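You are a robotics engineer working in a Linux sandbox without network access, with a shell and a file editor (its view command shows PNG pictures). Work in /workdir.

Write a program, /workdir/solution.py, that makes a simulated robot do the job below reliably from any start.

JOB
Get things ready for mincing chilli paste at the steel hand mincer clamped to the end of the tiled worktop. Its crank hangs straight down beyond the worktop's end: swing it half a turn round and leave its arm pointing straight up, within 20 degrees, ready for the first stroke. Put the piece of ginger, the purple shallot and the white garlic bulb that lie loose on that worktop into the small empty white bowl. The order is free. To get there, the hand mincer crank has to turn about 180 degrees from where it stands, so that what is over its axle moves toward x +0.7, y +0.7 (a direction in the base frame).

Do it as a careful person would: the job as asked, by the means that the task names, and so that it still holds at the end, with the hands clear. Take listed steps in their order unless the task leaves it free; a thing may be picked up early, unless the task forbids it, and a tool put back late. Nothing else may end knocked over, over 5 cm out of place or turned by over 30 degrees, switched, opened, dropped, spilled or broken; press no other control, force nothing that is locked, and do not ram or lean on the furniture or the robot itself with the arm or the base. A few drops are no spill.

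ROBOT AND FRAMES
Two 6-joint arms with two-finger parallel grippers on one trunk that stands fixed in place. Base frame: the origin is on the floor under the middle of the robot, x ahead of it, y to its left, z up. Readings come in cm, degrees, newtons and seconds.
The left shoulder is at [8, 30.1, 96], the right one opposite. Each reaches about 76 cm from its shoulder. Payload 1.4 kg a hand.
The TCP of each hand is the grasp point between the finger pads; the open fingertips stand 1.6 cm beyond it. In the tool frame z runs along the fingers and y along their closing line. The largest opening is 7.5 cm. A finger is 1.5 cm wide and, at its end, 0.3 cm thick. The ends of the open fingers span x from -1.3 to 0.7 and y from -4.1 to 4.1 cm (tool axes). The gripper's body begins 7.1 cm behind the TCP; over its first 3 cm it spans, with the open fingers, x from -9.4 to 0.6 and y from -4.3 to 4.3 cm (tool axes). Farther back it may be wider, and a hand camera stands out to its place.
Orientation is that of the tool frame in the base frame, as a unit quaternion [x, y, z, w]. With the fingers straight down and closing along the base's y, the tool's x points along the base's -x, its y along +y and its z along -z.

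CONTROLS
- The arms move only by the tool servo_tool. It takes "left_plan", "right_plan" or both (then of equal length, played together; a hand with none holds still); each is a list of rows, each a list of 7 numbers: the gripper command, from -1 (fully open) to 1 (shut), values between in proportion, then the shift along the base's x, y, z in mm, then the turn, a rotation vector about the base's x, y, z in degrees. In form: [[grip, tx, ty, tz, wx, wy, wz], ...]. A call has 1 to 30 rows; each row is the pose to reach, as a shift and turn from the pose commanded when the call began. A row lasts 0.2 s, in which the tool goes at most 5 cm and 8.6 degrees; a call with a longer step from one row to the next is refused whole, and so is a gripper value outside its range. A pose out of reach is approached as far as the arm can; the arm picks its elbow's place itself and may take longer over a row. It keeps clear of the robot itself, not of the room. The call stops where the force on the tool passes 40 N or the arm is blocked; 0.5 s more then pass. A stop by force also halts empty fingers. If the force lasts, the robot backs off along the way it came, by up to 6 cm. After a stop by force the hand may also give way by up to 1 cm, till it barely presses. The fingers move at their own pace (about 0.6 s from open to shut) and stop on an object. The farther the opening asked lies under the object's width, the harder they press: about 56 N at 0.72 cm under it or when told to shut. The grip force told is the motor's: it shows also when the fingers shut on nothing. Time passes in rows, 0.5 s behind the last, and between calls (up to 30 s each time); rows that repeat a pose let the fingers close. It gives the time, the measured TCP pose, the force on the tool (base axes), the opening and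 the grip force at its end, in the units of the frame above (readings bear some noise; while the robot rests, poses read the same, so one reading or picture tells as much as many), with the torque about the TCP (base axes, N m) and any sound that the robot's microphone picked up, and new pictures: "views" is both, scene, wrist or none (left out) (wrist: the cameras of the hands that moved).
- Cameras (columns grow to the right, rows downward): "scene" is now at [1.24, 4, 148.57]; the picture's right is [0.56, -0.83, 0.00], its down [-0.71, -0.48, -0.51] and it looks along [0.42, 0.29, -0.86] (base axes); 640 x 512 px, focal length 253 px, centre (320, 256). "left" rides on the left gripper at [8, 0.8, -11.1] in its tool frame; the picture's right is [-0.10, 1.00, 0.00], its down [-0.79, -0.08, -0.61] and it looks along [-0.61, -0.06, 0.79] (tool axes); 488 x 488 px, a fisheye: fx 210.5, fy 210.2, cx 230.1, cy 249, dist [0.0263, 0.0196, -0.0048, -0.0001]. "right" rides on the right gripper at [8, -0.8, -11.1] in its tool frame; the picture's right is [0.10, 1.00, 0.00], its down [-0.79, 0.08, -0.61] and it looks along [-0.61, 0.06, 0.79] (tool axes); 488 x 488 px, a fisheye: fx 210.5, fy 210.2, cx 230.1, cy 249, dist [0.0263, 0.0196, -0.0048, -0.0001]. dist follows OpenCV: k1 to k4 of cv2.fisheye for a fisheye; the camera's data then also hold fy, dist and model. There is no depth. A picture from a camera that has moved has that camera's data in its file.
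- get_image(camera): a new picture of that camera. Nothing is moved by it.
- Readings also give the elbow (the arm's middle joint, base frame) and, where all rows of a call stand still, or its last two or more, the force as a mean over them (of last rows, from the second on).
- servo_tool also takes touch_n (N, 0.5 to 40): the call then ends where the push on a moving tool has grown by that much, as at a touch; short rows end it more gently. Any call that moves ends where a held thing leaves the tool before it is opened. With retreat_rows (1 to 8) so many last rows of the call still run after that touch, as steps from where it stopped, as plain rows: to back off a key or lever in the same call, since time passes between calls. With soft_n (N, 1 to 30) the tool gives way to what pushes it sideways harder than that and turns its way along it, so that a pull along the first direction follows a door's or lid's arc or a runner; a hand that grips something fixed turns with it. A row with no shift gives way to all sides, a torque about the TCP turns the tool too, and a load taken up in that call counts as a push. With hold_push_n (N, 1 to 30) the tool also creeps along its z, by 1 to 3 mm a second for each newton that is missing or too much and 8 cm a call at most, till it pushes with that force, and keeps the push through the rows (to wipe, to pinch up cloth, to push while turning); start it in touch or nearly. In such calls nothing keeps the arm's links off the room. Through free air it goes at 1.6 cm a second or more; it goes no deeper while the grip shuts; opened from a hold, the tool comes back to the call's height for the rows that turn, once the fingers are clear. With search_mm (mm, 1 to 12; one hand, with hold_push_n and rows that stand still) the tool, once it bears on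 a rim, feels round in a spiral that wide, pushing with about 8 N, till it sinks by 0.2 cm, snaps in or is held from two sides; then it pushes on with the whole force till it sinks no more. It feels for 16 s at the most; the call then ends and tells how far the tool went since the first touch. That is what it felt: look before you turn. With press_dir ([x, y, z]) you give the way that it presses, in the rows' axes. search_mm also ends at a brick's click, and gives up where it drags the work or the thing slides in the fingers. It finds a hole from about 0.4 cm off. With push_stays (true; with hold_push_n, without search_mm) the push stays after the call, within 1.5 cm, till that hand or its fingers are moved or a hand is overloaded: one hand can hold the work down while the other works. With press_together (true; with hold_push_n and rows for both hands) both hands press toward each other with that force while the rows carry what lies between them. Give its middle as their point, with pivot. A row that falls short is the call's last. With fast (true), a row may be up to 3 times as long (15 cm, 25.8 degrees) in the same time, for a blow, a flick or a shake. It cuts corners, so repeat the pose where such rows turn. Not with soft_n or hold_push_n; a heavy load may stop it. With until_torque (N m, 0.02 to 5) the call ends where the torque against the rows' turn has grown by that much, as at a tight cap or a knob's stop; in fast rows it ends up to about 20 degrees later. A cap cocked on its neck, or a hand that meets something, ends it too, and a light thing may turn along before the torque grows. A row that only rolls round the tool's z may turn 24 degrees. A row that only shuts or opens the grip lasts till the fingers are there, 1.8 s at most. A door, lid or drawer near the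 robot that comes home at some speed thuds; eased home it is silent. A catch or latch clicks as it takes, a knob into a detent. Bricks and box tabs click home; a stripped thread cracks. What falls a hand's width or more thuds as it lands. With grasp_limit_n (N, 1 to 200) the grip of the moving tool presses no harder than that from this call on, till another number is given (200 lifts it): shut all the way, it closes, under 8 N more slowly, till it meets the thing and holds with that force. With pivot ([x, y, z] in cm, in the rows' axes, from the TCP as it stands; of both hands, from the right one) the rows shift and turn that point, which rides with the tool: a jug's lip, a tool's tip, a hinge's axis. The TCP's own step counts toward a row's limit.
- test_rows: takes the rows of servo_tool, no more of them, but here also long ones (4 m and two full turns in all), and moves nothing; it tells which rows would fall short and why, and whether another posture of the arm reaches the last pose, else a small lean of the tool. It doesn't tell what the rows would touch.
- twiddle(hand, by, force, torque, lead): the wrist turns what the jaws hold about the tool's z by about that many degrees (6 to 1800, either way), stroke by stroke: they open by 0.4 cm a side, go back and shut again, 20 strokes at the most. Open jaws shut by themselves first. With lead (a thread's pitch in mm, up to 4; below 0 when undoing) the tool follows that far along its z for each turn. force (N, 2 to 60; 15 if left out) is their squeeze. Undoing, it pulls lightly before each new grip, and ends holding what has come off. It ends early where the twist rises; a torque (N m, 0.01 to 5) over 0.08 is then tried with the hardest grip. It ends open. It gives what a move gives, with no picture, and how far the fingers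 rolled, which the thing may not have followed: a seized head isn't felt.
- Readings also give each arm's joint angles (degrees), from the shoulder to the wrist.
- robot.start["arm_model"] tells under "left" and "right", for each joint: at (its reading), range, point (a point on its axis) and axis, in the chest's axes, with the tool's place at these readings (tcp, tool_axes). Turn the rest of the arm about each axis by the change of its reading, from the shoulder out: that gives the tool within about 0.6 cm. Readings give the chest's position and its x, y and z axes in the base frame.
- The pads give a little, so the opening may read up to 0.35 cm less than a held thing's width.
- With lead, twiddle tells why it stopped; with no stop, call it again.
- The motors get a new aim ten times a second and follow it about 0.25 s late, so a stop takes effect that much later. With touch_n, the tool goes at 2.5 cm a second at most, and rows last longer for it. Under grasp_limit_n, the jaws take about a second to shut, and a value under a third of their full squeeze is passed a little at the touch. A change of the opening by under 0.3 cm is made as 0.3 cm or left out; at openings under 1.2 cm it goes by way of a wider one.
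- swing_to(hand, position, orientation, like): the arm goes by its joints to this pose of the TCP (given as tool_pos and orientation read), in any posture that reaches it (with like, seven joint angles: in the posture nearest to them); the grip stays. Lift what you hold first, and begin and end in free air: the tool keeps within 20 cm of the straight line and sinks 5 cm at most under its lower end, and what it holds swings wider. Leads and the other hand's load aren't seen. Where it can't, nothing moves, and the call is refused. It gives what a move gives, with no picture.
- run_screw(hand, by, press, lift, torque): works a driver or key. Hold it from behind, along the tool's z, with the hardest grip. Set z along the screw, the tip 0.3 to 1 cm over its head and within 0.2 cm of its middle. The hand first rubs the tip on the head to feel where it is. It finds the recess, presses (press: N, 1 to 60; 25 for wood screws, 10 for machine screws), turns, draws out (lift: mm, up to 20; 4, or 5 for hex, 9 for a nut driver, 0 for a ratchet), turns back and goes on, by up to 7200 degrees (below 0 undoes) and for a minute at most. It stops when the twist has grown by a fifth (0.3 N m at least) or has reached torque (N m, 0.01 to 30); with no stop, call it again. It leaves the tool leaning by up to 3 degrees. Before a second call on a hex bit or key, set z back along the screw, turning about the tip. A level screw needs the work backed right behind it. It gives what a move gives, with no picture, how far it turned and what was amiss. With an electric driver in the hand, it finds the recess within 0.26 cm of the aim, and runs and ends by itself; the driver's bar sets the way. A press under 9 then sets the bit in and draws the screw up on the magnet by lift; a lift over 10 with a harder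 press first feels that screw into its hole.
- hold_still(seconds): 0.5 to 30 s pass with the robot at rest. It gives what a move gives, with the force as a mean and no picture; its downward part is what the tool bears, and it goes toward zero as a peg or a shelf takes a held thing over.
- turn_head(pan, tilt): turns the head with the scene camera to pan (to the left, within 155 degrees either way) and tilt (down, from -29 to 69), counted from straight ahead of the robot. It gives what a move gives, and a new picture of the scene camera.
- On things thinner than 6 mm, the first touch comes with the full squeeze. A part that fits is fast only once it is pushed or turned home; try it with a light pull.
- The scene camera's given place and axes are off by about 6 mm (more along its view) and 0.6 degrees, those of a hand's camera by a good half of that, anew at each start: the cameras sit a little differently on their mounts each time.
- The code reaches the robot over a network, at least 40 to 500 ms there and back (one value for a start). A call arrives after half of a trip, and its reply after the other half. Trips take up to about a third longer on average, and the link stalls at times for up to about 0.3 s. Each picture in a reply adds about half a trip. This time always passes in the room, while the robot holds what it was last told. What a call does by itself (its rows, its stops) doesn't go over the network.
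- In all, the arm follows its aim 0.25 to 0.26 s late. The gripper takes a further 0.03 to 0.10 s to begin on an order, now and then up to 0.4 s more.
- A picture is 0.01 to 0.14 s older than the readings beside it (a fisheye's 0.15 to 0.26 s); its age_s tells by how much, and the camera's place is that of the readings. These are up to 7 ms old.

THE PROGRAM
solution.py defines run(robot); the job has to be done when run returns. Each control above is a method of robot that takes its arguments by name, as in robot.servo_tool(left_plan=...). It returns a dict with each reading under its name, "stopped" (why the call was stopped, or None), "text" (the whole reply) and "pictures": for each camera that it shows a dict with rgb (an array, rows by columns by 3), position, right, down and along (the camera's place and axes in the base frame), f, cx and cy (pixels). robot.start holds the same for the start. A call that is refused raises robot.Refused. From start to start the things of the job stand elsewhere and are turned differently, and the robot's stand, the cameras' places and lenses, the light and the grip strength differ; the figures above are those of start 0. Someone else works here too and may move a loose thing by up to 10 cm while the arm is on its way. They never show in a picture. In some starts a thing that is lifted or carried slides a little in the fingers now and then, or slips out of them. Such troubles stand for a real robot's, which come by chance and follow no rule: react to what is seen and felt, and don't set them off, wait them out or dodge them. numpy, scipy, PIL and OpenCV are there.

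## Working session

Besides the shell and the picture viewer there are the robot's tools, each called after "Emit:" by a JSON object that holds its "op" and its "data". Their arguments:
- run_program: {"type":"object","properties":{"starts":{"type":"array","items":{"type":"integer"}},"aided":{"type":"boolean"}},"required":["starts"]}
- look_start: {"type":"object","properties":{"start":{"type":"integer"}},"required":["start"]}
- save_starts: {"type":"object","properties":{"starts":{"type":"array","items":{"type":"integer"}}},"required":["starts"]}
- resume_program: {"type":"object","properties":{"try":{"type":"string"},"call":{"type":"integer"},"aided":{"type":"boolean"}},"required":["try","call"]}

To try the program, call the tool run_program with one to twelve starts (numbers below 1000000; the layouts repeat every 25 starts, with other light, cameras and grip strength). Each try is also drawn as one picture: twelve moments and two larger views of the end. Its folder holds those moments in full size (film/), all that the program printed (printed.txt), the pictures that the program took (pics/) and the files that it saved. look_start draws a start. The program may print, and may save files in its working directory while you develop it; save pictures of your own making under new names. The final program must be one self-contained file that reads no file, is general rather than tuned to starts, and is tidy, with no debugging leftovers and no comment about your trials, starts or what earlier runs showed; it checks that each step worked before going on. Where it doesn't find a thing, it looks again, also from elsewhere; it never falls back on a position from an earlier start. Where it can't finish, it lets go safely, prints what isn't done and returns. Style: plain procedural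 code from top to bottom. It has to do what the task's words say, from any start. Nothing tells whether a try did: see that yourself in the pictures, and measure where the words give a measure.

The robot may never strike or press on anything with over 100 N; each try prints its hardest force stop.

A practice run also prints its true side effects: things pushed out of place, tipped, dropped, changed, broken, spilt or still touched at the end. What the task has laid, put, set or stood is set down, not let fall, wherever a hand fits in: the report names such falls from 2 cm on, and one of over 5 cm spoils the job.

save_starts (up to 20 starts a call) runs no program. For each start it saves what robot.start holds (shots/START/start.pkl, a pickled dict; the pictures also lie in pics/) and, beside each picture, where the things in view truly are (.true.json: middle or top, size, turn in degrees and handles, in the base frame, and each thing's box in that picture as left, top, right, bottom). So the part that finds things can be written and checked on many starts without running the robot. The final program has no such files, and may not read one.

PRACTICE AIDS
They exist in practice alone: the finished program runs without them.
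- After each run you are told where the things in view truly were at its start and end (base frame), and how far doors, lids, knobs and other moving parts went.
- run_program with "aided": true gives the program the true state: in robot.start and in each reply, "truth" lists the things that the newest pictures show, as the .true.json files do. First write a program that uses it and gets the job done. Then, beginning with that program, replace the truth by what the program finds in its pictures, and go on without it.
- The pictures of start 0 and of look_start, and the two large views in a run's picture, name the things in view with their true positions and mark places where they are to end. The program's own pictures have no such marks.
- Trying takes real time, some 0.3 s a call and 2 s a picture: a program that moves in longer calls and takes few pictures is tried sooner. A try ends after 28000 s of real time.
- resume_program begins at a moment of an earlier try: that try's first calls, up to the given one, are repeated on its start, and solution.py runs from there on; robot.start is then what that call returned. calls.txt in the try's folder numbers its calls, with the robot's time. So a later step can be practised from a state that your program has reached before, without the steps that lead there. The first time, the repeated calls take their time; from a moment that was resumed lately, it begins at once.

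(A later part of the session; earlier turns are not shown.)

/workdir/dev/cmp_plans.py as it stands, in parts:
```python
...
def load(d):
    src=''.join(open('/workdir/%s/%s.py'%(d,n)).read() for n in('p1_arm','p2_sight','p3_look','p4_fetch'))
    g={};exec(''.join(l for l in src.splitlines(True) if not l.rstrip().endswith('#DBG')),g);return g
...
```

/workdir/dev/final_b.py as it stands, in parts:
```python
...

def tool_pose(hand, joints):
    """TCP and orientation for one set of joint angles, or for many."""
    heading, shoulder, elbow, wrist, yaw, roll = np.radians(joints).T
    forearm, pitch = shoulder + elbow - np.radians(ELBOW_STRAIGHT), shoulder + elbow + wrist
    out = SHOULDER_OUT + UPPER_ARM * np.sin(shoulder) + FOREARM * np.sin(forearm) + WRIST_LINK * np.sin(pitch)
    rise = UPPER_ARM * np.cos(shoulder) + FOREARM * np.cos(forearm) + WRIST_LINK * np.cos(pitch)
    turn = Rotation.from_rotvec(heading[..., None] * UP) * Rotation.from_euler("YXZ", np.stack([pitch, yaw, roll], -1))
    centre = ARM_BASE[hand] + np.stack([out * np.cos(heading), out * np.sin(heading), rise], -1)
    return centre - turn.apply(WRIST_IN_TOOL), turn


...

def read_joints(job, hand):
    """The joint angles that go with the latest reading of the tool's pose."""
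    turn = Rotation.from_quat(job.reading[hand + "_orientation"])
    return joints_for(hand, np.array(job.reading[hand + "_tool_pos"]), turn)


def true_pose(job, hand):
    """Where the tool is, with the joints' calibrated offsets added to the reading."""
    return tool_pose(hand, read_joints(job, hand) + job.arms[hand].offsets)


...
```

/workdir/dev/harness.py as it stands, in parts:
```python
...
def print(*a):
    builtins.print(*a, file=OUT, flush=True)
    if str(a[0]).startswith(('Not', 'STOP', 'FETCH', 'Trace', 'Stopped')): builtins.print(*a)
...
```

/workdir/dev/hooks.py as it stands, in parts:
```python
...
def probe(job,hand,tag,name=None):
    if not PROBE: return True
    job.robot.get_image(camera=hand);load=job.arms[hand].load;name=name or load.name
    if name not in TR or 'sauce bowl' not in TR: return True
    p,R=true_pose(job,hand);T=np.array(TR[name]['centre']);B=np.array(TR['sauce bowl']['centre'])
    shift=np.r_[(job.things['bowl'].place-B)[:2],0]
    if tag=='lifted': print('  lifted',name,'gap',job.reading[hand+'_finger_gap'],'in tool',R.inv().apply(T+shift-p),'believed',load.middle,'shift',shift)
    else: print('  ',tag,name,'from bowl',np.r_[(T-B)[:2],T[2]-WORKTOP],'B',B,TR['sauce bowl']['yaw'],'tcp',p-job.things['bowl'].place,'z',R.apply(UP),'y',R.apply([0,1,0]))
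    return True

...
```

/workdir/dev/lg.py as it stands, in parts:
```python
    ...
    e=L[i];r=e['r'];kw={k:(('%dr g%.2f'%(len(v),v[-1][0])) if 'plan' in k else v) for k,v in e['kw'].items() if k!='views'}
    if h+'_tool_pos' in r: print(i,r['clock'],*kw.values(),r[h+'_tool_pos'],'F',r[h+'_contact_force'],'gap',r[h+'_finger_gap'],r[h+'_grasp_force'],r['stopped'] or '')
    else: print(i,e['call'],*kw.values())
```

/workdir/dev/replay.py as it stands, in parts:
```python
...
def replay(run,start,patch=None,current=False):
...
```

```bash
cd /workdir/dev; cat > s1.py <<'E'
import sys;from replay import *
np.set_printoptions(suppress=True,linewidth=200,precision=2)
def patch(G):
    tp,tr=G['tool_pose'],G['true_pose'];pl=G['play'];st=G['settle']
    on=[None]
    def play(job,hand,*a,**k):
        r=pl(job,hand,*a,**k)
        if on[0] is not None: show(job,hand,on[0])
        return r
    def show(job,hand,place):
        arm=job.arms[hand]
        print('    ',G['FAKE'].i,'lead',tp(hand,arm.aim+arm.offsets)[0]-place,'miss',place-tr(job,hand)[0],'lag',arm.aim-G['read_joints'](job,hand),'F',job.reading[hand+'_contact_force'],job.reading['stopped'])
    def settle(job,hand,place,turn,*a,**k):
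        print('settle',hand,place,G['read_joints'](job,hand).round(),'off',job.arms[hand].offsets);show(job,hand,place);on[0]=place
        r=st(job,hand,place,turn,*a,**k);on[0]=None;print('  ->',r);return r
    G['play']=play;G['settle']=settle
replay(sys.argv[1],int(sys.argv[2]),patch)
E
python3 s1.py 033 1421
```

```text
settle right [44.34 15.48 76.01] [53. 61. 67. 14. 11. 18.] off [-0.54  1.27 -1.68  2.47  1.33 -1.62]
     32 lead [ 0. -0. -0.] miss [ 0.18 -0.04 -0.57] lag [-0.06  1.12 -0.95  0.14  0.34 -0.15] F [-2.6, -4.1, 2.1] None
     33 lead [ 0.14 -0.04 -0.46] miss [0.18 0.07 0.04] lag [-0.17  1.14 -1.27  0.16  0.16 -0.26] F [-3.4, -5.3, 1.2] None
  -> True
settle right [44.88 15.7  76.01] [53. 62. 67. 13. 11. 18.] off [-0.44  1.22 -1.61  2.43  1.34 -1.51]
     35 lead [-0.49 -0.2  -0.45] miss [0.8  0.23 0.03] lag [-0.16  1.13 -1.24  0.15  0.16 -0.25] F [-4.9, -4.3, 1.5] None
     36 lead [ 0.15 -0.01 -0.43] miss [-0.01 -0.3  -0.19] lag [-0.26  0.9  -0.61  0.4   0.04 -0.2 ] F [-5.0, -5.6, 1.7] None
     37 lead [ 0.15 -0.25 -0.58] miss [-0.11 -0.09 -0.09] lag [-0.23  0.66  0.   -0.03 -0.06 -0.25] F [1.3, 2.7, 1.0] None
  -> True
settle right [58.06  2.74 77.57] [31. 61. 66.  8. -1. 11.] off [ 0.1   0.58 -0.71  2.25  1.45 -0.92]
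     44 lead [0. 0. 0.] miss [-0.35 -0.14 -1.23] lag [ 0.05  1.39 -0.63  0.76 -0.07 -0.08] F [3.5, 1.5, 2.2] None
     45 lead [-0.28 -0.11 -0.98] miss [-0.44 -0.2  -0.35] lag [ 0.1   0.89  0.3   0.89 -0.01 -0.13] F [-4.0, -3.4, 2.4] None
     46 lead [-0.63 -0.28 -1.  ] miss [-0.45 -0.21 -0.01] lag [ 0.16 -0.05  1.02  1.77  0.04 -0.06] F [6.1, 2.0, 0.4] None
     47 lead [-0.99 -0.44 -1.  ] miss [-0.28 -0.1  -0.01] lag [ 0.23 -0.18  0.97  2.52  0.15  0.01] F [6.4, 3.0, 0.3] None
  -> True
STOP-REACH 48 ["right hand out of reach, approached as far as the arm can: row 1 (row 1: the arm can't take that pose from this posture; short by 0.0 cm and 3.0 degrees)"]
settle left [48.81  6.6  76.43] [-27.  53.  81.  25.   0.  -4.] off [-2.12 -5.79  5.75 -4.27 -2.33 -0.64]
     63 lead [ 0. -0.  0.] miss [-0.28  0.14 -0.98] lag [-0.05  1.03  0.48 -0.82 -0.07  0.11] F [-2.2, 1.3, 5.6] None
     64 lead [-0.22  0.11 -0.79] miss [-0.3   0.08 -0.99] lag [-0.05  1.58  1.54 -2.38  0.2   0.19] F [3.9, -2.4, 5.9] None
     65 lead [-0.46  0.18 -1.5 ] miss [-0.24  0.11 -0.94] lag [-0.03  2.3   1.88 -3.1   0.29  0.17] F [2.1, 0.2, 11.5] None
     66 lead [-0.65  0.26 -1.5 ] miss [-0.16  0.13 -0.93] lag [ 0.04  2.42  1.49 -2.24  0.33  0.09] F [3.2, -0.5, 8.3] None
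     67 lead [-0.78  0.36 -1.5 ] miss [-0.21  0.05 -0.93] lag [-0.11  2.22  1.82 -2.19  0.11  0.1 ] F [1.4, -1.0, 9.7] None
  -> False
FETCH FAILED garlic
settle left [52.71 14.03 76.07] [-15.  66.  54.  64.  -5. -88.] off [-2.04 -5.25  5.35 -4.59 -2.26 -0.57]
     81 lead [ 0. -0.  0.] miss [-0.1   0.22 -1.33] lag [ 0.06  1.42  0.34 -1.16 -0.42 -0.17] F [-2.3, -0.1, 5.3] None
     82 lead [-0.08  0.17 -1.07] miss [-0.08  0.2  -1.32] lag [ 0.17  2.15  1.41 -2.95 -0.57 -0.23] F [-0.9, 0.6, 7.8] None
     83 lead [-0.14  0.34 -1.5 ] miss [-0.04  0.19 -1.32] lag [ 0.28  2.42  1.91 -3.72 -0.73 -0.13] F [3.6, -1.0, 9.7] None
     84 lead [-0.17  0.49 -1.5 ] miss [-0.03  0.16 -1.32] lag [ 0.25  2.51  1.71 -3.4  -1.18 -0.25] F [4.0, -2.3, 9.0] None
     85 lead [-0.19  0.62 -1.5 ] miss [-0.02  0.18 -1.3 ] lag [ 0.38  2.43  1.81 -3.35 -1.25 -0.12] F [1.8, -1.0, 8.8] None
  -> False
FETCH FAILED shallot
settle right [47.77  7.18 76.41] [46. 60. 66. 29. 20. 43.] off [-0.17  0.62 -1.53  2.87  1.47 -1.18]
     99 lead [0. 0. 0.] miss [1.23 0.14 0.32] lag [-0.67  2.5  -5.69  3.14  0.34 -0.64] F [0.0, 0.0, 3.2] None
     100 lead [0.98 0.11 0.26] miss [0.69 0.12 0.3 ] lag [-0.94  3.32 -7.82  4.09  0.15 -0.95] F [-3.9, -2.8, 1.3] None
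     101 lead [1.5  0.21 0.5 ] miss [ 0.03 -0.13  0.26] lag [-0.96  3.05 -7.81  4.57  0.06 -1.03] F [-8.0, -7.5, 1.4] None
     102 lead [1.5  0.11 0.7 ] miss [ 0.03 -0.02  0.24] lag [-0.97  2.75 -7.65  4.62 -0.02 -1.03] F [-4.5, -4.4, 0.9] None
     103 lead [1.5 0.1 0.9] miss [0.08 0.06 0.22] lag [-0.98  2.58 -7.66  4.55 -0.12 -1.07] F [-3.5, -3.6, 0.1] None
  -> True
settle right [48.45  7.02 76.41] [45. 63. 61. 32. 20. 42.] off [-0.12  0.65 -1.6   2.92  1.5  -1.18]
     105 lead [0.79 0.3  0.9 ] miss [ 0.77 -0.14  0.23] lag [-0.98  2.55 -7.62  4.55 -0.12 -1.06] F [-3.5, -3.1, 0.4] None
     106 lead [1.41 0.19 1.08] miss [-0.05 -0.06 -0.35] lag [-0.88  3.23 -8.18  4.96 -0.25 -0.91] F [-6.6, -5.7, 1.0] None
     107 lead [1.37 0.14 0.81] miss [-0.06 -0.05 -0.26] lag [-0.89  3.05 -7.38  4.26 -0.34 -0.92] F [-3.8, -3.1, 2.6] None
  -> True
settle right [58.47 -1.13 80.37] [ 26.  54.  75.  12. -24. -46.] off [-0.26  0.8  -1.71  2.93  1.44 -1.28]
     114 lead [-0.  0.  0.] miss [1.07 0.38 0.18] lag [-0.31  3.23 -7.07  4.81 -0.76 -0.48] F [0.1, 0.2, 2.4] None
     115 lead [0.86 0.3  0.14] miss [0.74 0.19 0.72] lag [-0.38  3.55 -9.    5.63 -0.61 -0.49] F [-11.3, -4.1, 1.8] None
     116 lead [1.   0.46 0.72] miss [0.54 0.06 0.27] lag [-0.34  3.39 -8.9   5.56 -0.6  -0.42] F [-6.8, -2.0, 1.2] None
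     117 lead [1.   0.5  0.93] miss [0.61 0.07 0.2 ] lag [-0.33  3.41 -9.21  5.71 -0.64 -0.45] F [-5.6, -1.4, 0.8] None
     118 lead [1.   0.56 1.  ] miss [0.6  0.07 0.2 ] lag [-0.27  3.4  -9.34  5.83 -0.61 -0.4 ] F [-4.5, -2.7, 0.7] None
  -> True
settle left [52.82 13.77 76.12] [-18.  62.  62.  51. -11. -54.] off [-1.74 -3.33  3.35 -4.23 -2.06  0.06]
     134 lead [ 0. -0. -0.] miss [-0.23  0.13 -0.76] lag [-0.09  0.53  0.77 -0.85 -0.41 -0.02] F [-2.1, 1.8, 1.9] None
     135 lead [-0.19  0.1  -0.61] miss [-0.17  0.09 -0.59] lag [-0.07  0.63  1.65 -1.84 -0.4  -0.  ] F [6.0, -1.8, 4.5] None
     136 lead [-0.32  0.18 -1.08] miss [-0.15  0.03 -0.6 ] lag [-0.09  1.3   1.5  -1.96 -0.39  0.04] F [5.8, -2.6, 6.3] None
     137 lead [-0.44  0.2  -1.5 ] miss [-0.12  0.05 -0.59] lag [-0.08  1.68  1.77 -2.42 -0.42 -0.07] F [6.0, -2.3, 6.8] None
     138 lead [-0.54  0.24 -1.5 ] miss [-0.08  0.07 -0.63] lag [ 0.04  1.84  1.55 -2.09 -0.21 -0.1 ] F [7.8, -2.4, 7.0] None
  -> True
settle left [52.82 13.69 76.12] [-18.  60.  64.  49. -11. -54.] off [-1.68 -2.85  3.11 -4.54 -1.99  0.1 ]
     140 lead [-0.44  0.33 -1.79] miss [-0.2  -0.08 -0.33] lag [-0.04  1.85  1.48 -2.03 -0.21 -0.07] F [4.0, -1.9, 6.7] None
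     141 lead [-0.6   0.27 -1.5 ] miss [-0.17 -0.03 -0.34] lag [-0.08  1.52  1.45 -1.41 -0.15 -0.12] F [4.1, -1.9, 6.2] None
     142 lead [-0.73  0.25 -1.5 ] miss [-0.15 -0.03 -0.35] lag [-0.17  1.61  1.27 -0.97 -0.21 -0.24] F [4.2, -1.2, 6.7] None
     143 lead [-0.86  0.22 -1.5 ] miss [-0.12 -0.02 -0.36] lag [-0.12  1.66  1.19 -0.74  0.09 -0.19] F [7.9, -2.7, 5.1] None
     144 lead [-0.95  0.2  -1.5 ] miss [-0.11 -0.04 -0.34] lag [-0.25  1.46  1.54 -0.88 -0.1  -0.45] F [4.6, -1.3, 6.1] None
  -> True
settle left [61.99  0.72 79.2 ] [-31.  67.  55.  18. -23. -24.] off [-1.33 -1.94  1.7  -3.9  -1.79  0.4 ]
     151 lead [0. 0. 0.] miss [-0.14  0.18 -0.9 ] lag [-0.01  0.66  0.65 -0.91 -0.28  0.2 ] F [0.4, 1.0, 2.7] None
     152 lead [-0.11  0.14 -0.72] miss [-0.06  0.06 -0.38] lag [ 0.01  0.9   0.59 -0.97 -0.16  0.28] F [2.3, -1.3, 1.8] None
     153 lead [-0.16  0.19 -1.  ] miss [-0.04  0.03  0.08] lag [-0.01  0.57  0.91 -1.08 -0.27  0.2 ] F [-0.6, 1.6, 3.0] None
  -> True
settle left [60.81 55.06 76.87] [ 24.  65. 102. -52. -19. -98.] off [-1.3  -1.63  1.36 -3.95 -1.81  0.4 ]
     178 lead [ 0. -0.  0.] miss [-0.08 -0.05 -0.67] lag [-0.02  0.7  -0.39  0.46 -0.03  0.08] F [-4.6, -2.6, 3.2] None
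     179 lead [-0.06 -0.04 -0.54] miss [0.1  0.02 0.14] lag [-0.05  0.8  -0.48 -0.35 -0.06  0.12] F [-3.0, -2.2, 3.2] None
  -> True
```

```bash
cd /workdir/dev; python3 s1.py 033 320 | tail -22;  python3 s1.py 033 2623 | tail -42; cd ..; python3 - <<'E'
import json
for r in('032','033'):
    for c in('scene','left'):
        print(r,c,json.load(open(f'runs/{r}_start320/pics/000_{c}.json')))
E
```

```text
  -> True
settle right [54.39 -4.7  76.41] [ 16.  69.  51.  53. -24. 104.] off [ 0.68  0.86 -1.21  0.99  1.34 -2.93]
     64 lead [0. 0. 0.] miss [-0.37  0.09 -0.72] lag [ 0.08  0.85  0.07 -0.04 -0.47 -0.01] F [-7.0, -2.0, 1.9] None
     65 lead [-0.3   0.07 -0.57] miss [0.05 0.15 0.27] lag [ 0.18  0.32  0.26 -0.27 -0.51  0.13] F [-1.2, 0.0, 1.3] None
     66 lead [-0.26  0.19 -0.36] miss [0.16 0.05 0.22] lag [ 0.17  0.46 -0.43  0.14 -0.46  0.06] F [1.5, 0.1, -1.7] None
     67 lead [-0.14  0.24 -0.18] miss [-0.01  0.   -0.07] lag [ 0.18  0.68 -0.64  0.36 -0.44  0.19] F [-7.3, -1.8, 0.8] None
  -> True
settle right [54.41 -4.67 76.41] [ 16.  69.  53.  52. -24. 104.] off [ 0.65  0.86 -1.17  0.88  1.36 -2.93]
     69 lead [-0.13  0.18 -0.21] miss [-0.02  0.05 -0.07] lag [ 0.17  0.7  -0.62  0.33 -0.44  0.18] F [-5.8, -1.9, -0.6] None
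  -> True
settle right [56.16  3.66 79.98] [34. 56. 69. 12. -1. -6.] off [ 0.5   0.86 -1.2   0.99  1.33 -3.16]
     76 lead [0. 0. 0.] miss [-0.07 -0.19 -0.72] lag [-0.11  0.44  0.79 -0.99 -0.13 -0.48] F [-0.2, -0.5, 1.7] None
     77 lead [-0.06 -0.15 -0.58] miss [ 0.04  0.02 -0.06] lag [-0.13  0.55  0.4  -0.75 -0.21 -0.36] F [0.8, 1.1, 1.1] None
  -> True
settle left [38.63  3.55 76.  ] [-36.  52.  78.  46.  -1. -35.] off [ 0.61  0.53 -1.07  2.76  0.56 -0.17]
     93 lead [ 0. -0.  0.] miss [-0.34  0.1  -0.61] lag [-0.08  0.45  0.79 -0.71  0.13 -0.24] F [-0.1, 0.7, 2.7] None
     94 lead [-0.27  0.08 -0.49] miss [ 0.03 -0.   -0.01] lag [-0.01  0.39  0.6  -0.63  0.17 -0.28] F [-3.5, 4.3, 2.7] None
  -> True
settle left [38.64  3.56 76.  ] [-36.  52.  80.  45.  -1. -35.] off [ 0.62  0.46 -1.    2.78  0.52 -0.16]
     96 lead [-0.3   0.1  -0.46] miss [ 0.06 -0.03 -0.05] lag [-0.03  0.42  0.58 -0.64  0.17 -0.29] F [-1.3, 0.6, 1.0] None
  -> True
replay ends at 101 servo_tool
  -> True
settle right [40.9   6.13 76.3 ] [  52.   60.   63.   52.    1. -100.] off [-1.1   0.67 -0.43  4.57 -1.51 -4.42]
     70 lead [ 0.07  0.07 -0.19] miss [-0.1 -0.1 -0.1] lag [ 0.04  0.76 -0.81  0.66  0.14 -0.48] F [-3.2, -4.5, 0.5] None
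  -> True
settle right [65.66 -8.67 79.86] [ 24.  61.  61.  10.   2. -45.] off [-0.85  0.65 -0.53  4.78 -1.48 -4.28]
     77 lead [ 0.  0. -0.] miss [ 0.09 -0.03 -0.63] lag [-0.12  1.08 -0.85  0.17 -0.26 -0.21] F [1.7, 0.7, 1.6] None
     78 lead [ 0.07 -0.03 -0.51] miss [0.35 0.09 0.38] lag [-0.17  0.83 -1.04 -0.37 -0.33 -0.19] F [-6.5, -3.0, 0.5] None
     79 lead [ 0.35  0.05 -0.2 ] miss [-0.1  -0.05 -0.04] lag [-0.13  1.01 -1.54  0.7  -0.2  -0.25] F [-6.8, -2.3, 0.5] None
  -> True
settle right [52.94  6.57 76.06] [40. 61. 66. 10. 11. 16.] off [-0.81  0.68 -0.67  4.88 -1.49 -4.29]
     94 lead [0. 0. 0.] miss [-0.26 -0.17 -0.9 ] lag [ 0.01  0.91 -0.03  0.06  0.01  0.37] F [0.7, 0.9, 2.9] None
     95 lead [-0.21 -0.13 -0.72] miss [-0.03  0.04 -0.12] lag [ 0.04  0.92 -0.14  0.01 -0.02  0.39] F [1.2, 0.9, 1.2] None
  -> True
settle right [53.1   6.67 76.06] [40. 61. 67.  9. 11. 16.] off [-0.84  0.71 -0.7   4.87 -1.54 -4.34]
     97 lead [-0.35 -0.24 -0.73] miss [ 0.11  0.15 -0.09] lag [ 0.04  0.9  -0.14  0.04 -0.02  0.39] F [1.1, 0.2, 1.5] None
  -> True
settle right [63.05 -6.91 79.34] [22. 59. 64. 10.  1. 13.] off [-0.84  0.71 -0.7   4.86 -1.54 -4.34]
     104 lead [ 0. -0.  0.] miss [-0.3   0.12 -0.98] lag [ 0.14  0.79  0.46 -0.62 -0.2   0.07] F [-5.9, -3.1, 3.1] None
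     105 lead [-0.24  0.09 -0.78] miss [-0.08  0.18  0.02] lag [ 0.32  0.66  0.27 -0.4  -0.05  0.18] F [-2.3, -1.0, 1.3] None
  -> True
settle left [60.86 50.88 78.16] [ 18.  63. 104. -55. -25. -96.] off [-0.5  -4.14  5.03 -0.88 -0.26 -4.15]
     128 lead [0. 0. 0.] miss [ 0.    0.09 -0.68] lag [ 0.07  0.89 -0.73  0.56 -0.07  0.22] F [-4.6, -2.1, 3.5] None
     129 lead [ 0.    0.07 -0.54] miss [0.07 0.02 0.08] lag [ 0.04  0.88 -0.72  0.03 -0.11  0.12] F [-3.9, -2.4, 3.8] None
  -> True
settle left [61.34 52.64 99.21] [ 20.  32.  99. -19. -24. -95.] off [-0.52 -4.18  5.06 -0.89 -0.24 -4.21]
     170 lead [0. 0. 0.] miss [ 0.21  0.07 -0.35] lag [ 0.02  0.72 -0.65  0.28  0.07  0.35] F [-5.6, -2.9, -0.8] None
     171 lead [ 0.17  0.06 -0.28] miss [0.07 0.02 0.02] lag [ 0.03  0.71 -0.67  0.18  0.11  0.12] F [-5.5, -2.7, 0.1] None
  -> True
settle left [59.71 49.78 78.26] [ 17.  62. 108. -58. -27. -96.] off [-0.55 -4.2   5.09 -0.91 -0.27 -4.21]
     193 lead [0. 0. 0.] miss [ 0.05  0.07 -0.67] lag [ 0.18  0.89 -0.73  0.56  0.43  0.03] F [-2.1, -1.4, 3.1] None
     194 lead [ 0.04  0.06 -0.53] miss [ 0.02 -0.04 -0.02] lag [ 0.13  0.94 -0.61 -0.05  0.41  0.12] F [-5.9, -1.8, 5.8] None
  -> True
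settle left [62.09 52.04 78.27] [ 19.  64.  99. -52. -25. -96.] off [-0.55 -4.17  5.04 -0.87 -0.27 -4.22]
     234 lead [0. 0. 0.] miss [-0.13 -0.04 -0.82] lag [ 0.07  0.87 -0.31  0.26  0.22  0.17] F [-5.2, -2.1, 4.5] None
     235 lead [-0.1  -0.03 -0.65] miss [0.13 0.02 0.29] lag [ 0.03  0.78 -0.32 -0.62  0.15  0.15] F [-3.3, -1.2, 3.0] None
     236 lead [-0.   -0.01 -0.42] miss [-0.    0.04  0.17] lag [ 0.1   0.46 -0.19 -0.28  0.24  0.05] F [-2.2, -1.5, 2.3] None
  -> True
settle left [61.24 52.49 99.24] [ 20.  31.  99. -18. -24. -95.] off [-0.56 -4.18  5.03 -0.86 -0.27 -4.23]
     279 lead [0. 0. 0.] miss [ 0.24  0.18 -0.28] lag [ 0.11  0.81 -0.66 -0.06  0.07  0.14] F [-6.2, -1.2, -0.3] None
     280 lead [ 0.19  0.14 -0.22] miss [-0.02  0.01 -0.04] lag [ 0.13  0.66 -0.49 -0.06  0.15  0.23] F [-5.0, -3.1, 0.0] None
  -> True
Not done: the crank is not seen to point up.
032 scene {'position': [2.02, 2.02, 148.41], 'right': [0.2923, -0.9563, 0.0], 'down': [-0.831, -0.2539, -0.495], 'along': [0.4734, 0.1447, -0.8689], 'f': 317.3, 'cx': 320.0, 'cy': 256.0, 'age_s': 0.017}
032 left {'position': [21.66, 26.76, 113.8], 'right': [0.0983, 0.9951, 0.0035], 'down': [0.7848, -0.0797, 0.6147], 'along': [0.6119, -0.0577, -0.7888], 'f': 210.5, 'cx': 230.1, 'cy': 249.0, 'fy': 210.2, 'dist': [0.0263, 0.0196, -0.0048, -0.0001], 'model': 'fisheye', 'age_s': 0.186}
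033 scene {'position': [2.02, 2.02, 148.41], 'right': [0.2923, -0.9563, 0.0], 'down': [-0.831, -0.2539, -0.495], 'along': [0.4734, 0.1447, -0.8689], 'f': 317.3, 'cx': 320.0, 'cy': 256.0, 'age_s': 0.017}
033 left {'position': [21.66, 26.76, 113.8], 'right': [0.0983, 0.9951, 0.0035], 'down': [0.7848, -0.0797, 0.6147], 'along': [0.6119, -0.0577, -0.7888], 'f': 210.5, 'cx': 230.1, 'cy': 249.0, 'fy': 210.2, 'dist': [0.0263, 0.0196, -0.0048, -0.0001], 'model': 'fisheye', 'age_s': 0.186}
```

```bash
cd /workdir/dev; cat > s2.py <<'E'
import sys;from replay import *
np.set_printoptions(suppress=True,linewidth=220,precision=2)
def patch(G):
    cal=G['calibrate']
    def calibrate(job):
        cal(job);v=job.views[-1]
        names={t.mark:n for n,t in job.things.items()}
        print(G['FAKE'].i,v.camera,'S',job.errors['scene'][:6],'E',job.errors[v.camera] if v.camera!='scene' else '')
        if len(job.views)<9: print('      ',*['%s %s'%(names.get(k,k),m.place) for k,m in enumerate(job.marks)])
        G['JOB']=job
    G['calibrate']=calibrate
G=replay(sys.argv[1],int(sys.argv[2]),patch)
job=G['JOB']
for v in job.views:
    s=' '.join('%d:%.1f/%.1f'%(k,np.degrees(np.linalg.norm(v.turn.apply(s.ray)-G['unit'](job.marks[k].place-v.place))),s.doubt) for k,s in v.sights.items())
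    print(v.camera,'' if v.joints is None else v.joints.round(),'room',(v.turn*v.room_turn.inv()).as_rotvec(degrees=True),s)
print([ (k,m.place) for k,m in enumerate(job.marks)])
E
python3 s2.py 033 2623
```

```text
3 scene S [ 0.01 -0.04  0.23  0.    0.    0.  ] E 
      
13 right S [ 0.01 -0.04  0.23  0.   -0.   -0.  ] E [-0.29  0.14  0.06  0.09 -0.1  -0.01  0.1   1.15  1.58  2.1  -0.96 -3.65]
       bowl [66.33 -5.26 79.45] plate [69.1  21.59 76.1 ] ginger [47.72 17.08 75.2 ] garlic [41.59  6.76 75.6 ] shallot [54.83  6.99 75.3 ]
13 right S [-0.19  0.    0.24  0.09  0.4   0.09] E [-0.12  0.3   0.09  0.06 -0.06 -0.06 -0.79  1.45 -1.37  4.6  -1.25 -4.38]
       bowl [65.18 -5.48 79.44] plate [67.92 21.09 76.09] ginger [46.95 16.79 75.2 ] garlic [40.92  6.42 75.58] shallot [53.88  6.74 75.33]
13 right S [-0.19  0.    0.24  0.09  0.4   0.1 ] E [-0.13  0.3   0.09  0.06 -0.06 -0.06 -0.79  1.52 -1.42  4.57 -1.25 -4.38]
       bowl [65.21 -5.46 79.44] plate [67.91 21.08 76.1 ] ginger [46.96 16.78 75.2 ] garlic [40.93  6.42 75.58] shallot [53.87  6.74 75.33]
24 left S [-0.19  0.    0.24  0.09  0.4   0.1 ] E [-0.05  0.53  0.27 -0.13  0.01  0.06  0.94 -0.05 -0.07 -0.09  0.24 -2.74]
       bowl [65.21 -5.46 79.44] plate [67.91 21.08 76.1 ] ginger [46.96 16.78 75.2 ] garlic [40.93  6.42 75.58] shallot [53.87  6.74 75.33]
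24 left S [-0.06  0.05  0.23  0.19  0.11  0.18] E [-0.24  0.46  0.3  -0.12 -0.03  0.02  0.05 -1.41  2.08 -0.7  -0.04 -3.57]
       bowl [65.97 -5.6  79.48] plate [68.57 20.98 76.09] ginger [47.49 16.6  75.23] garlic [41.63  6.43 75.5 ] shallot [54.59  6.66 75.32]
24 left S [-0.06  0.05  0.23  0.19  0.11  0.2 ] E [-0.24  0.46  0.3  -0.12 -0.03  0.02  0.04 -1.4   2.07 -0.7  -0.05 -3.59]
       bowl [65.95 -5.61 79.48] plate [68.54 20.96 76.09] ginger [47.5  16.59 75.23] garlic [41.63  6.42 75.5 ] shallot [54.59  6.66 75.32]
28 right S [-0.13  0.07  0.23  0.23  0.26 -0.  ] E [ 0.03  0.34  0.17  0.03 -0.03 -0.09 -1.4   1.48 -1.57  4.67 -1.55 -4.98]
       bowl [65.71 -5.83 79.49] plate [68.32 20.88 76.09] ginger [47.16 16.54 75.24] garlic [41.23  6.28 75.49] shallot [54.28  6.52 75.31]
32 right S [-0.12  0.08  0.24  0.25  0.26 -0.03] E [ 0.07  0.37  0.2   0.02 -0.02 -0.11 -1.54  1.38 -1.32  4.45 -1.69 -5.08]
36 right S [-0.13  0.07  0.24  0.23  0.3  -0.11] E [ 0.09  0.4   0.22  0.01 -0.02 -0.13 -1.54  1.12 -0.9   4.22 -1.72 -5.07]
44 right S [-0.12  0.05  0.24  0.16  0.31 -0.41] E [ 0.03  0.43  0.22  0.   -0.02 -0.22 -1.27  0.98 -0.89  4.42 -1.58 -4.79]
57 right S [-0.14  0.02  0.24  0.09  0.35 -0.52] E [ 0.01  0.42  0.25  0.01 -0.01 -0.28 -1.05  0.84 -0.8   4.51 -1.51 -4.6 ]
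60 right S [-0.17  0.02  0.24  0.1   0.45 -0.52] E [-0.1   0.5   0.17  0.04 -0.03 -0.37 -1.05  0.7  -0.5   4.48 -1.5  -4.46]
64 right S [-0.18  0.03  0.24  0.12  0.5  -0.51] E [-0.18  0.53  0.15  0.05 -0.05 -0.41 -1.06  0.67 -0.43  4.54 -1.49 -4.41]
70 right S [-0.18  0.04  0.24  0.14  0.5  -0.51] E [-0.2   0.54  0.15  0.05 -0.05 -0.43 -1.1   0.67 -0.43  4.57 -1.51 -4.42]
75 right S [-0.2   0.    0.25  0.05  0.6  -0.5 ] E [-0.28  0.45  0.2   0.03 -0.09 -0.39 -0.85  0.65 -0.53  4.78 -1.48 -4.28]
86 right S [-0.21 -0.02  0.25  0.01  0.64 -0.48] E [-0.29  0.37  0.22  0.03 -0.11 -0.36 -0.72  0.65 -0.59  4.84 -1.45 -4.19]
89 right S [-0.21 -0.02  0.25  0.02  0.62 -0.48] E [-0.3   0.37  0.23  0.03 -0.12 -0.35 -0.76  0.66 -0.58  4.81 -1.46 -4.23]
93 right S [-0.21 -0.01  0.25  0.03  0.6  -0.47] E [-0.29  0.37  0.24  0.02 -0.12 -0.33 -0.81  0.68 -0.67  4.88 -1.49 -4.29]
97 right S [-0.2  -0.01  0.25  0.02  0.59 -0.46] E [-0.25  0.39  0.27  0.01 -0.11 -0.32 -0.84  0.71 -0.7   4.87 -1.54 -4.34]
102 right S [-0.21 -0.02  0.25  0.02  0.59 -0.44] E [-0.26  0.39  0.28  0.01 -0.11 -0.31 -0.84  0.71 -0.7   4.86 -1.54 -4.34]
112 right S [-0.21 -0.02  0.25  0.01  0.6  -0.43] E [-0.26  0.39  0.28  0.01 -0.11 -0.31 -0.81  0.69 -0.69  4.86 -1.54 -4.33]
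114 scene S [-0.12 -0.02  0.26  0.01  0.74 -0.42] E 
116 scene S [-0.06 -0.03  0.25  0.06  0.82 -0.55] E 
121 left S [-0.06 -0.03  0.25  0.08  0.82 -0.54] E [-0.22  0.32  0.31 -0.1  -0.02 -0.01 -0.51 -4.19  5.11 -0.95 -0.27 -4.1 ]
124 left S [-0.06 -0.03  0.25  0.08  0.82 -0.54] E [-0.21  0.34  0.32 -0.1  -0.02 -0.01 -0.5  -4.18  5.09 -0.93 -0.25 -4.11]
127 left S [-0.06 -0.03  0.25  0.07  0.83 -0.54] E [-0.25  0.35  0.34 -0.11 -0.03 -0.02 -0.5  -4.14  5.03 -0.88 -0.26 -4.15]
158 scene S [-0.04 -0.05  0.25  0.1   0.86 -0.54] E 
163 left S [-0.04 -0.05  0.25  0.11  0.86 -0.54] E [-0.21  0.35  0.34 -0.11 -0.02 -0.01 -0.5  -4.18  5.07 -0.9  -0.24 -4.14]
166 left S [-0.04 -0.05  0.25  0.12  0.86 -0.54] E [-0.2   0.37  0.36 -0.12 -0.02 -0.01 -0.5  -4.16  5.03 -0.87 -0.21 -4.15]
169 left S [-0.04 -0.05  0.25  0.12  0.87 -0.54] E [-0.2   0.37  0.35 -0.11 -0.02 -0.   -0.52 -4.18  5.06 -0.89 -0.24 -4.21]
181 scene S [-0.02 -0.06  0.25  0.14  0.9  -0.53] E 
186 left S [-0.02 -0.06  0.25  0.14  0.9  -0.53] E [-0.18  0.36  0.33 -0.11 -0.01  0.   -0.53 -4.19  5.07 -0.89 -0.25 -4.18]
189 left S [-0.02 -0.06  0.25  0.14  0.9  -0.53] E [-0.19  0.35  0.33 -0.11 -0.02  0.   -0.54 -4.2   5.09 -0.92 -0.27 -4.2 ]
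192 left S [-0.02 -0.06  0.25  0.14  0.9  -0.53] E [-0.19  0.35  0.33 -0.11 -0.02  0.   -0.55 -4.2   5.09 -0.91 -0.27 -4.21]
222 scene S [-0.01 -0.07  0.24  0.15  0.92 -0.53] E 
227 left S [-0.01 -0.07  0.24  0.15  0.92 -0.53] E [-0.17  0.36  0.33 -0.11 -0.01  0.   -0.54 -4.21  5.09 -0.91 -0.26 -4.2 ]
230 left S [-0.01 -0.07  0.24  0.15  0.92 -0.53] E [-0.19  0.35  0.33 -0.11 -0.02  0.   -0.54 -4.2   5.08 -0.91 -0.27 -4.2 ]
233 left S [-0.01 -0.07  0.24  0.15  0.92 -0.53] E [-0.2   0.37  0.35 -0.11 -0.02 -0.   -0.55 -4.17  5.04 -0.87 -0.27 -4.22]
267 scene S [ 0.   -0.08  0.24  0.16  0.94 -0.53] E 
272 left S [ 0.   -0.08  0.24  0.16  0.94 -0.53] E [-0.19  0.37  0.34 -0.11 -0.02  0.   -0.54 -4.18  5.04 -0.86 -0.26 -4.21]
275 left S [ 0.   -0.08  0.24  0.16  0.94 -0.53] E [-0.19  0.36  0.34 -0.11 -0.02  0.   -0.55 -4.19  5.05 -0.88 -0.27 -4.22]
278 left S [ 0.   -0.08  0.24  0.17  0.94 -0.53] E [-0.18  0.37  0.34 -0.11 -0.01  0.   -0.56 -4.18  5.03 -0.86 -0.27 -4.23]
290 scene S [ 0.01 -0.08  0.24  0.17  0.95 -0.53] E 
Not done: the crank is not seen to point up.
scene  room [0.01 0.   0.05] 0:0.2/0.3 1:0.0/0.3 2:0.2/0.3 3:0.1/0.3 4:0.1/0.3
right [ 44.  38.  73.  57.   1. -79.] room [0.12 0.7  0.1 ] 1:0.2/0.3 3:0.2/0.3 4:0.1/0.3
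right [ 38.  17. 101.  38.   0.  -0.] room [ 0.16  0.42 -0.25] 1:0.4/0.5 3:0.3/0.3 4:0.3/0.3
right [ 32.  26. 102.  16.  -3.  80.] room [ 0.83 -0.14 -0.05] 0:0.4/0.4 1:0.1/0.3 2:0.3/0.4 3:0.3/0.3 4:0.1/0.3
left [-33.  39.  72.  58.  -1.  79.] room [ 0.38  0.27 -0.77] 0:0.4/0.3 2:0.5/0.5 3:0.1/0.3 4:0.3/0.3
left [-28.  17. 100.  38.  -0.   0.] room [-0.37  0.53  0.03] 0:0.4/0.4 1:0.6/0.5 2:0.1/0.4 3:0.4/0.3 4:0.3/0.3
left [-21.  26. 102.  17.   3. -79.] room [-0.2   0.02  0.03] 0:0.4/0.4 1:0.1/0.4 2:0.4/1.0 3:0.2/0.3 4:0.2/0.3
right [51. 60. 51. 27.  9. 15.] room [ 0.18 -0.01 -0.1 ] 1:0.1/0.4 2:0.4/0.6 3:0.7/1.0 4:0.3/0.4
right [51. 64. 54. 20.  9. 15.] room [-0.09  0.25  0.17] 1:0.4/0.6 2:0.7/0.7 3:0.8/0.9 4:0.3/0.4
right [51. 68. 54. 16.  9. 15.] room [ 0.13  0.4  -0.05] 2:1.1/0.7 3:1.4/1.1 4:0.6/0.4
right [23. 65. 34. 35.  2. 15.] room [0.2  0.2  0.12] 0:1.1/0.4 1:0.4/0.4
right [22. 64. 38. 33.  1. 14.] room [ 0.05  0.06 -0.44] 0:0.9/0.5 1:0.5/0.4 4:0.8/0.5
right [  52.   56.   56.   63.    1. -100.] room [0.19 0.19 0.18] 3:0.2/0.4 4:0.3/0.4
right [  52.   57.   59.   59.    1. -100.] room [ 0.25 -0.1   0.1 ] 3:0.1/0.4 4:0.3/0.4
right [  52.   60.   64.   51.    1. -100.] room [-0.02  0.13  0.21] 3:0.2/0.4 4:0.3/0.5
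right [ 26.  57.  51.  25.   3. -44.] room [-0.05 -0.25 -0.41] 0:0.5/0.4 4:0.6/0.3
right [ 26.  54.  57.  22.   4. -43.] room [-0.52  0.19  0.91] 0:0.9/0.4 4:0.6/0.3
right [40. 55. 64. 20. 11. 16.] room [-0.24  0.44  0.56] 1:0.3/0.5 4:0.1/0.4
right [40. 58. 64. 15. 11. 16.] room [ 0.98 -0.17 -0.86] 1:0.2/0.5 4:0.3/0.4
right [41. 61. 68.  9. 11. 17.] room [-0.03 -0.59 -0.76] 4:0.4/0.4
right [22. 53. 58. 22.  1. 13.] room [-0.01  0.13 -0.12] 0:0.1/0.4 1:0.2/0.4
right [22. 54. 54. 24.  0. 13.] room [ 0.04  0.03 -0.71] 0:0.5/0.5 1:0.4/0.4
scene  room [ 0.04 -0.01  0.06] 0:0.2/0.3 1:0.0/0.3
scene  room [-0.03  0.05 -0.03] 
left [  -0.   28.  135.  -46.  -41. -105.] room [-0.28  0.21  0.17] 
left [   9.   51.  132.  -68.  -34. -100.] room [-0.02 -0.08 -0.  ] 
left [ 13.  52. 122. -62. -30. -98.] room [ 0.1  -0.26 -0.29] 
scene  room [-0.05 -0.01 -0.02] 
left [   6.   10.  103.    3.  -36. -101.] room [0.01 0.05 0.48] 
left [ 11.  24. 108. -19. -32. -99.] room [ 0.46 -0.32  0.17] 
left [ 18.  21. 110. -18. -25. -96.] room [ 0.06  0.32 -0.24] 
scene  room [-0.05  0.01 -0.02] 
left [  -2.   27.  137.  -46.  -44. -106.] room [-0.23  0.13  0.31] 
left [   7.   50.  135.  -70.  -36. -101.] room [-0.16  0.19 -0.17] 
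left [ 12.  51. 126. -64. -32. -99.] room [ 0.09  0.01 -0.05] 
scene  room [-0.03  0.05 -0.04] 
left [   2.   30.  132.  -46.  -40. -103.] room [-0.    0.04  0.3 ] 
left [ 10.  52. 128. -66. -33. -99.] room [-0.17 -0.09 -0.26] 
left [ 14.  53. 118. -60. -29. -98.] room [ 0.46 -0.66 -0.18] 
scene  room [-0.06  0.02 -0.05] 
left [   6.   10.  103.    3.  -36. -101.] room [ 0.04 -0.02  0.43] 
left [ 11.  23. 108. -18. -32. -99.] room [-0.12  0.2  -0.07] 
left [ 18.  20. 110. -18. -25. -96.] room [0.32 0.04 0.17] 
scene  room [-0.04  0.02 -0.03] 
[(0, array([65.16, -5.83, 79.52])), (1, array([67.97, 21.24, 76.03])), (2, array([46.35, 16.9 , 75.31])), (3, array([40.34,  6.5 , 75.43])), (4, array([53.54,  6.73, 75.32]))]
```

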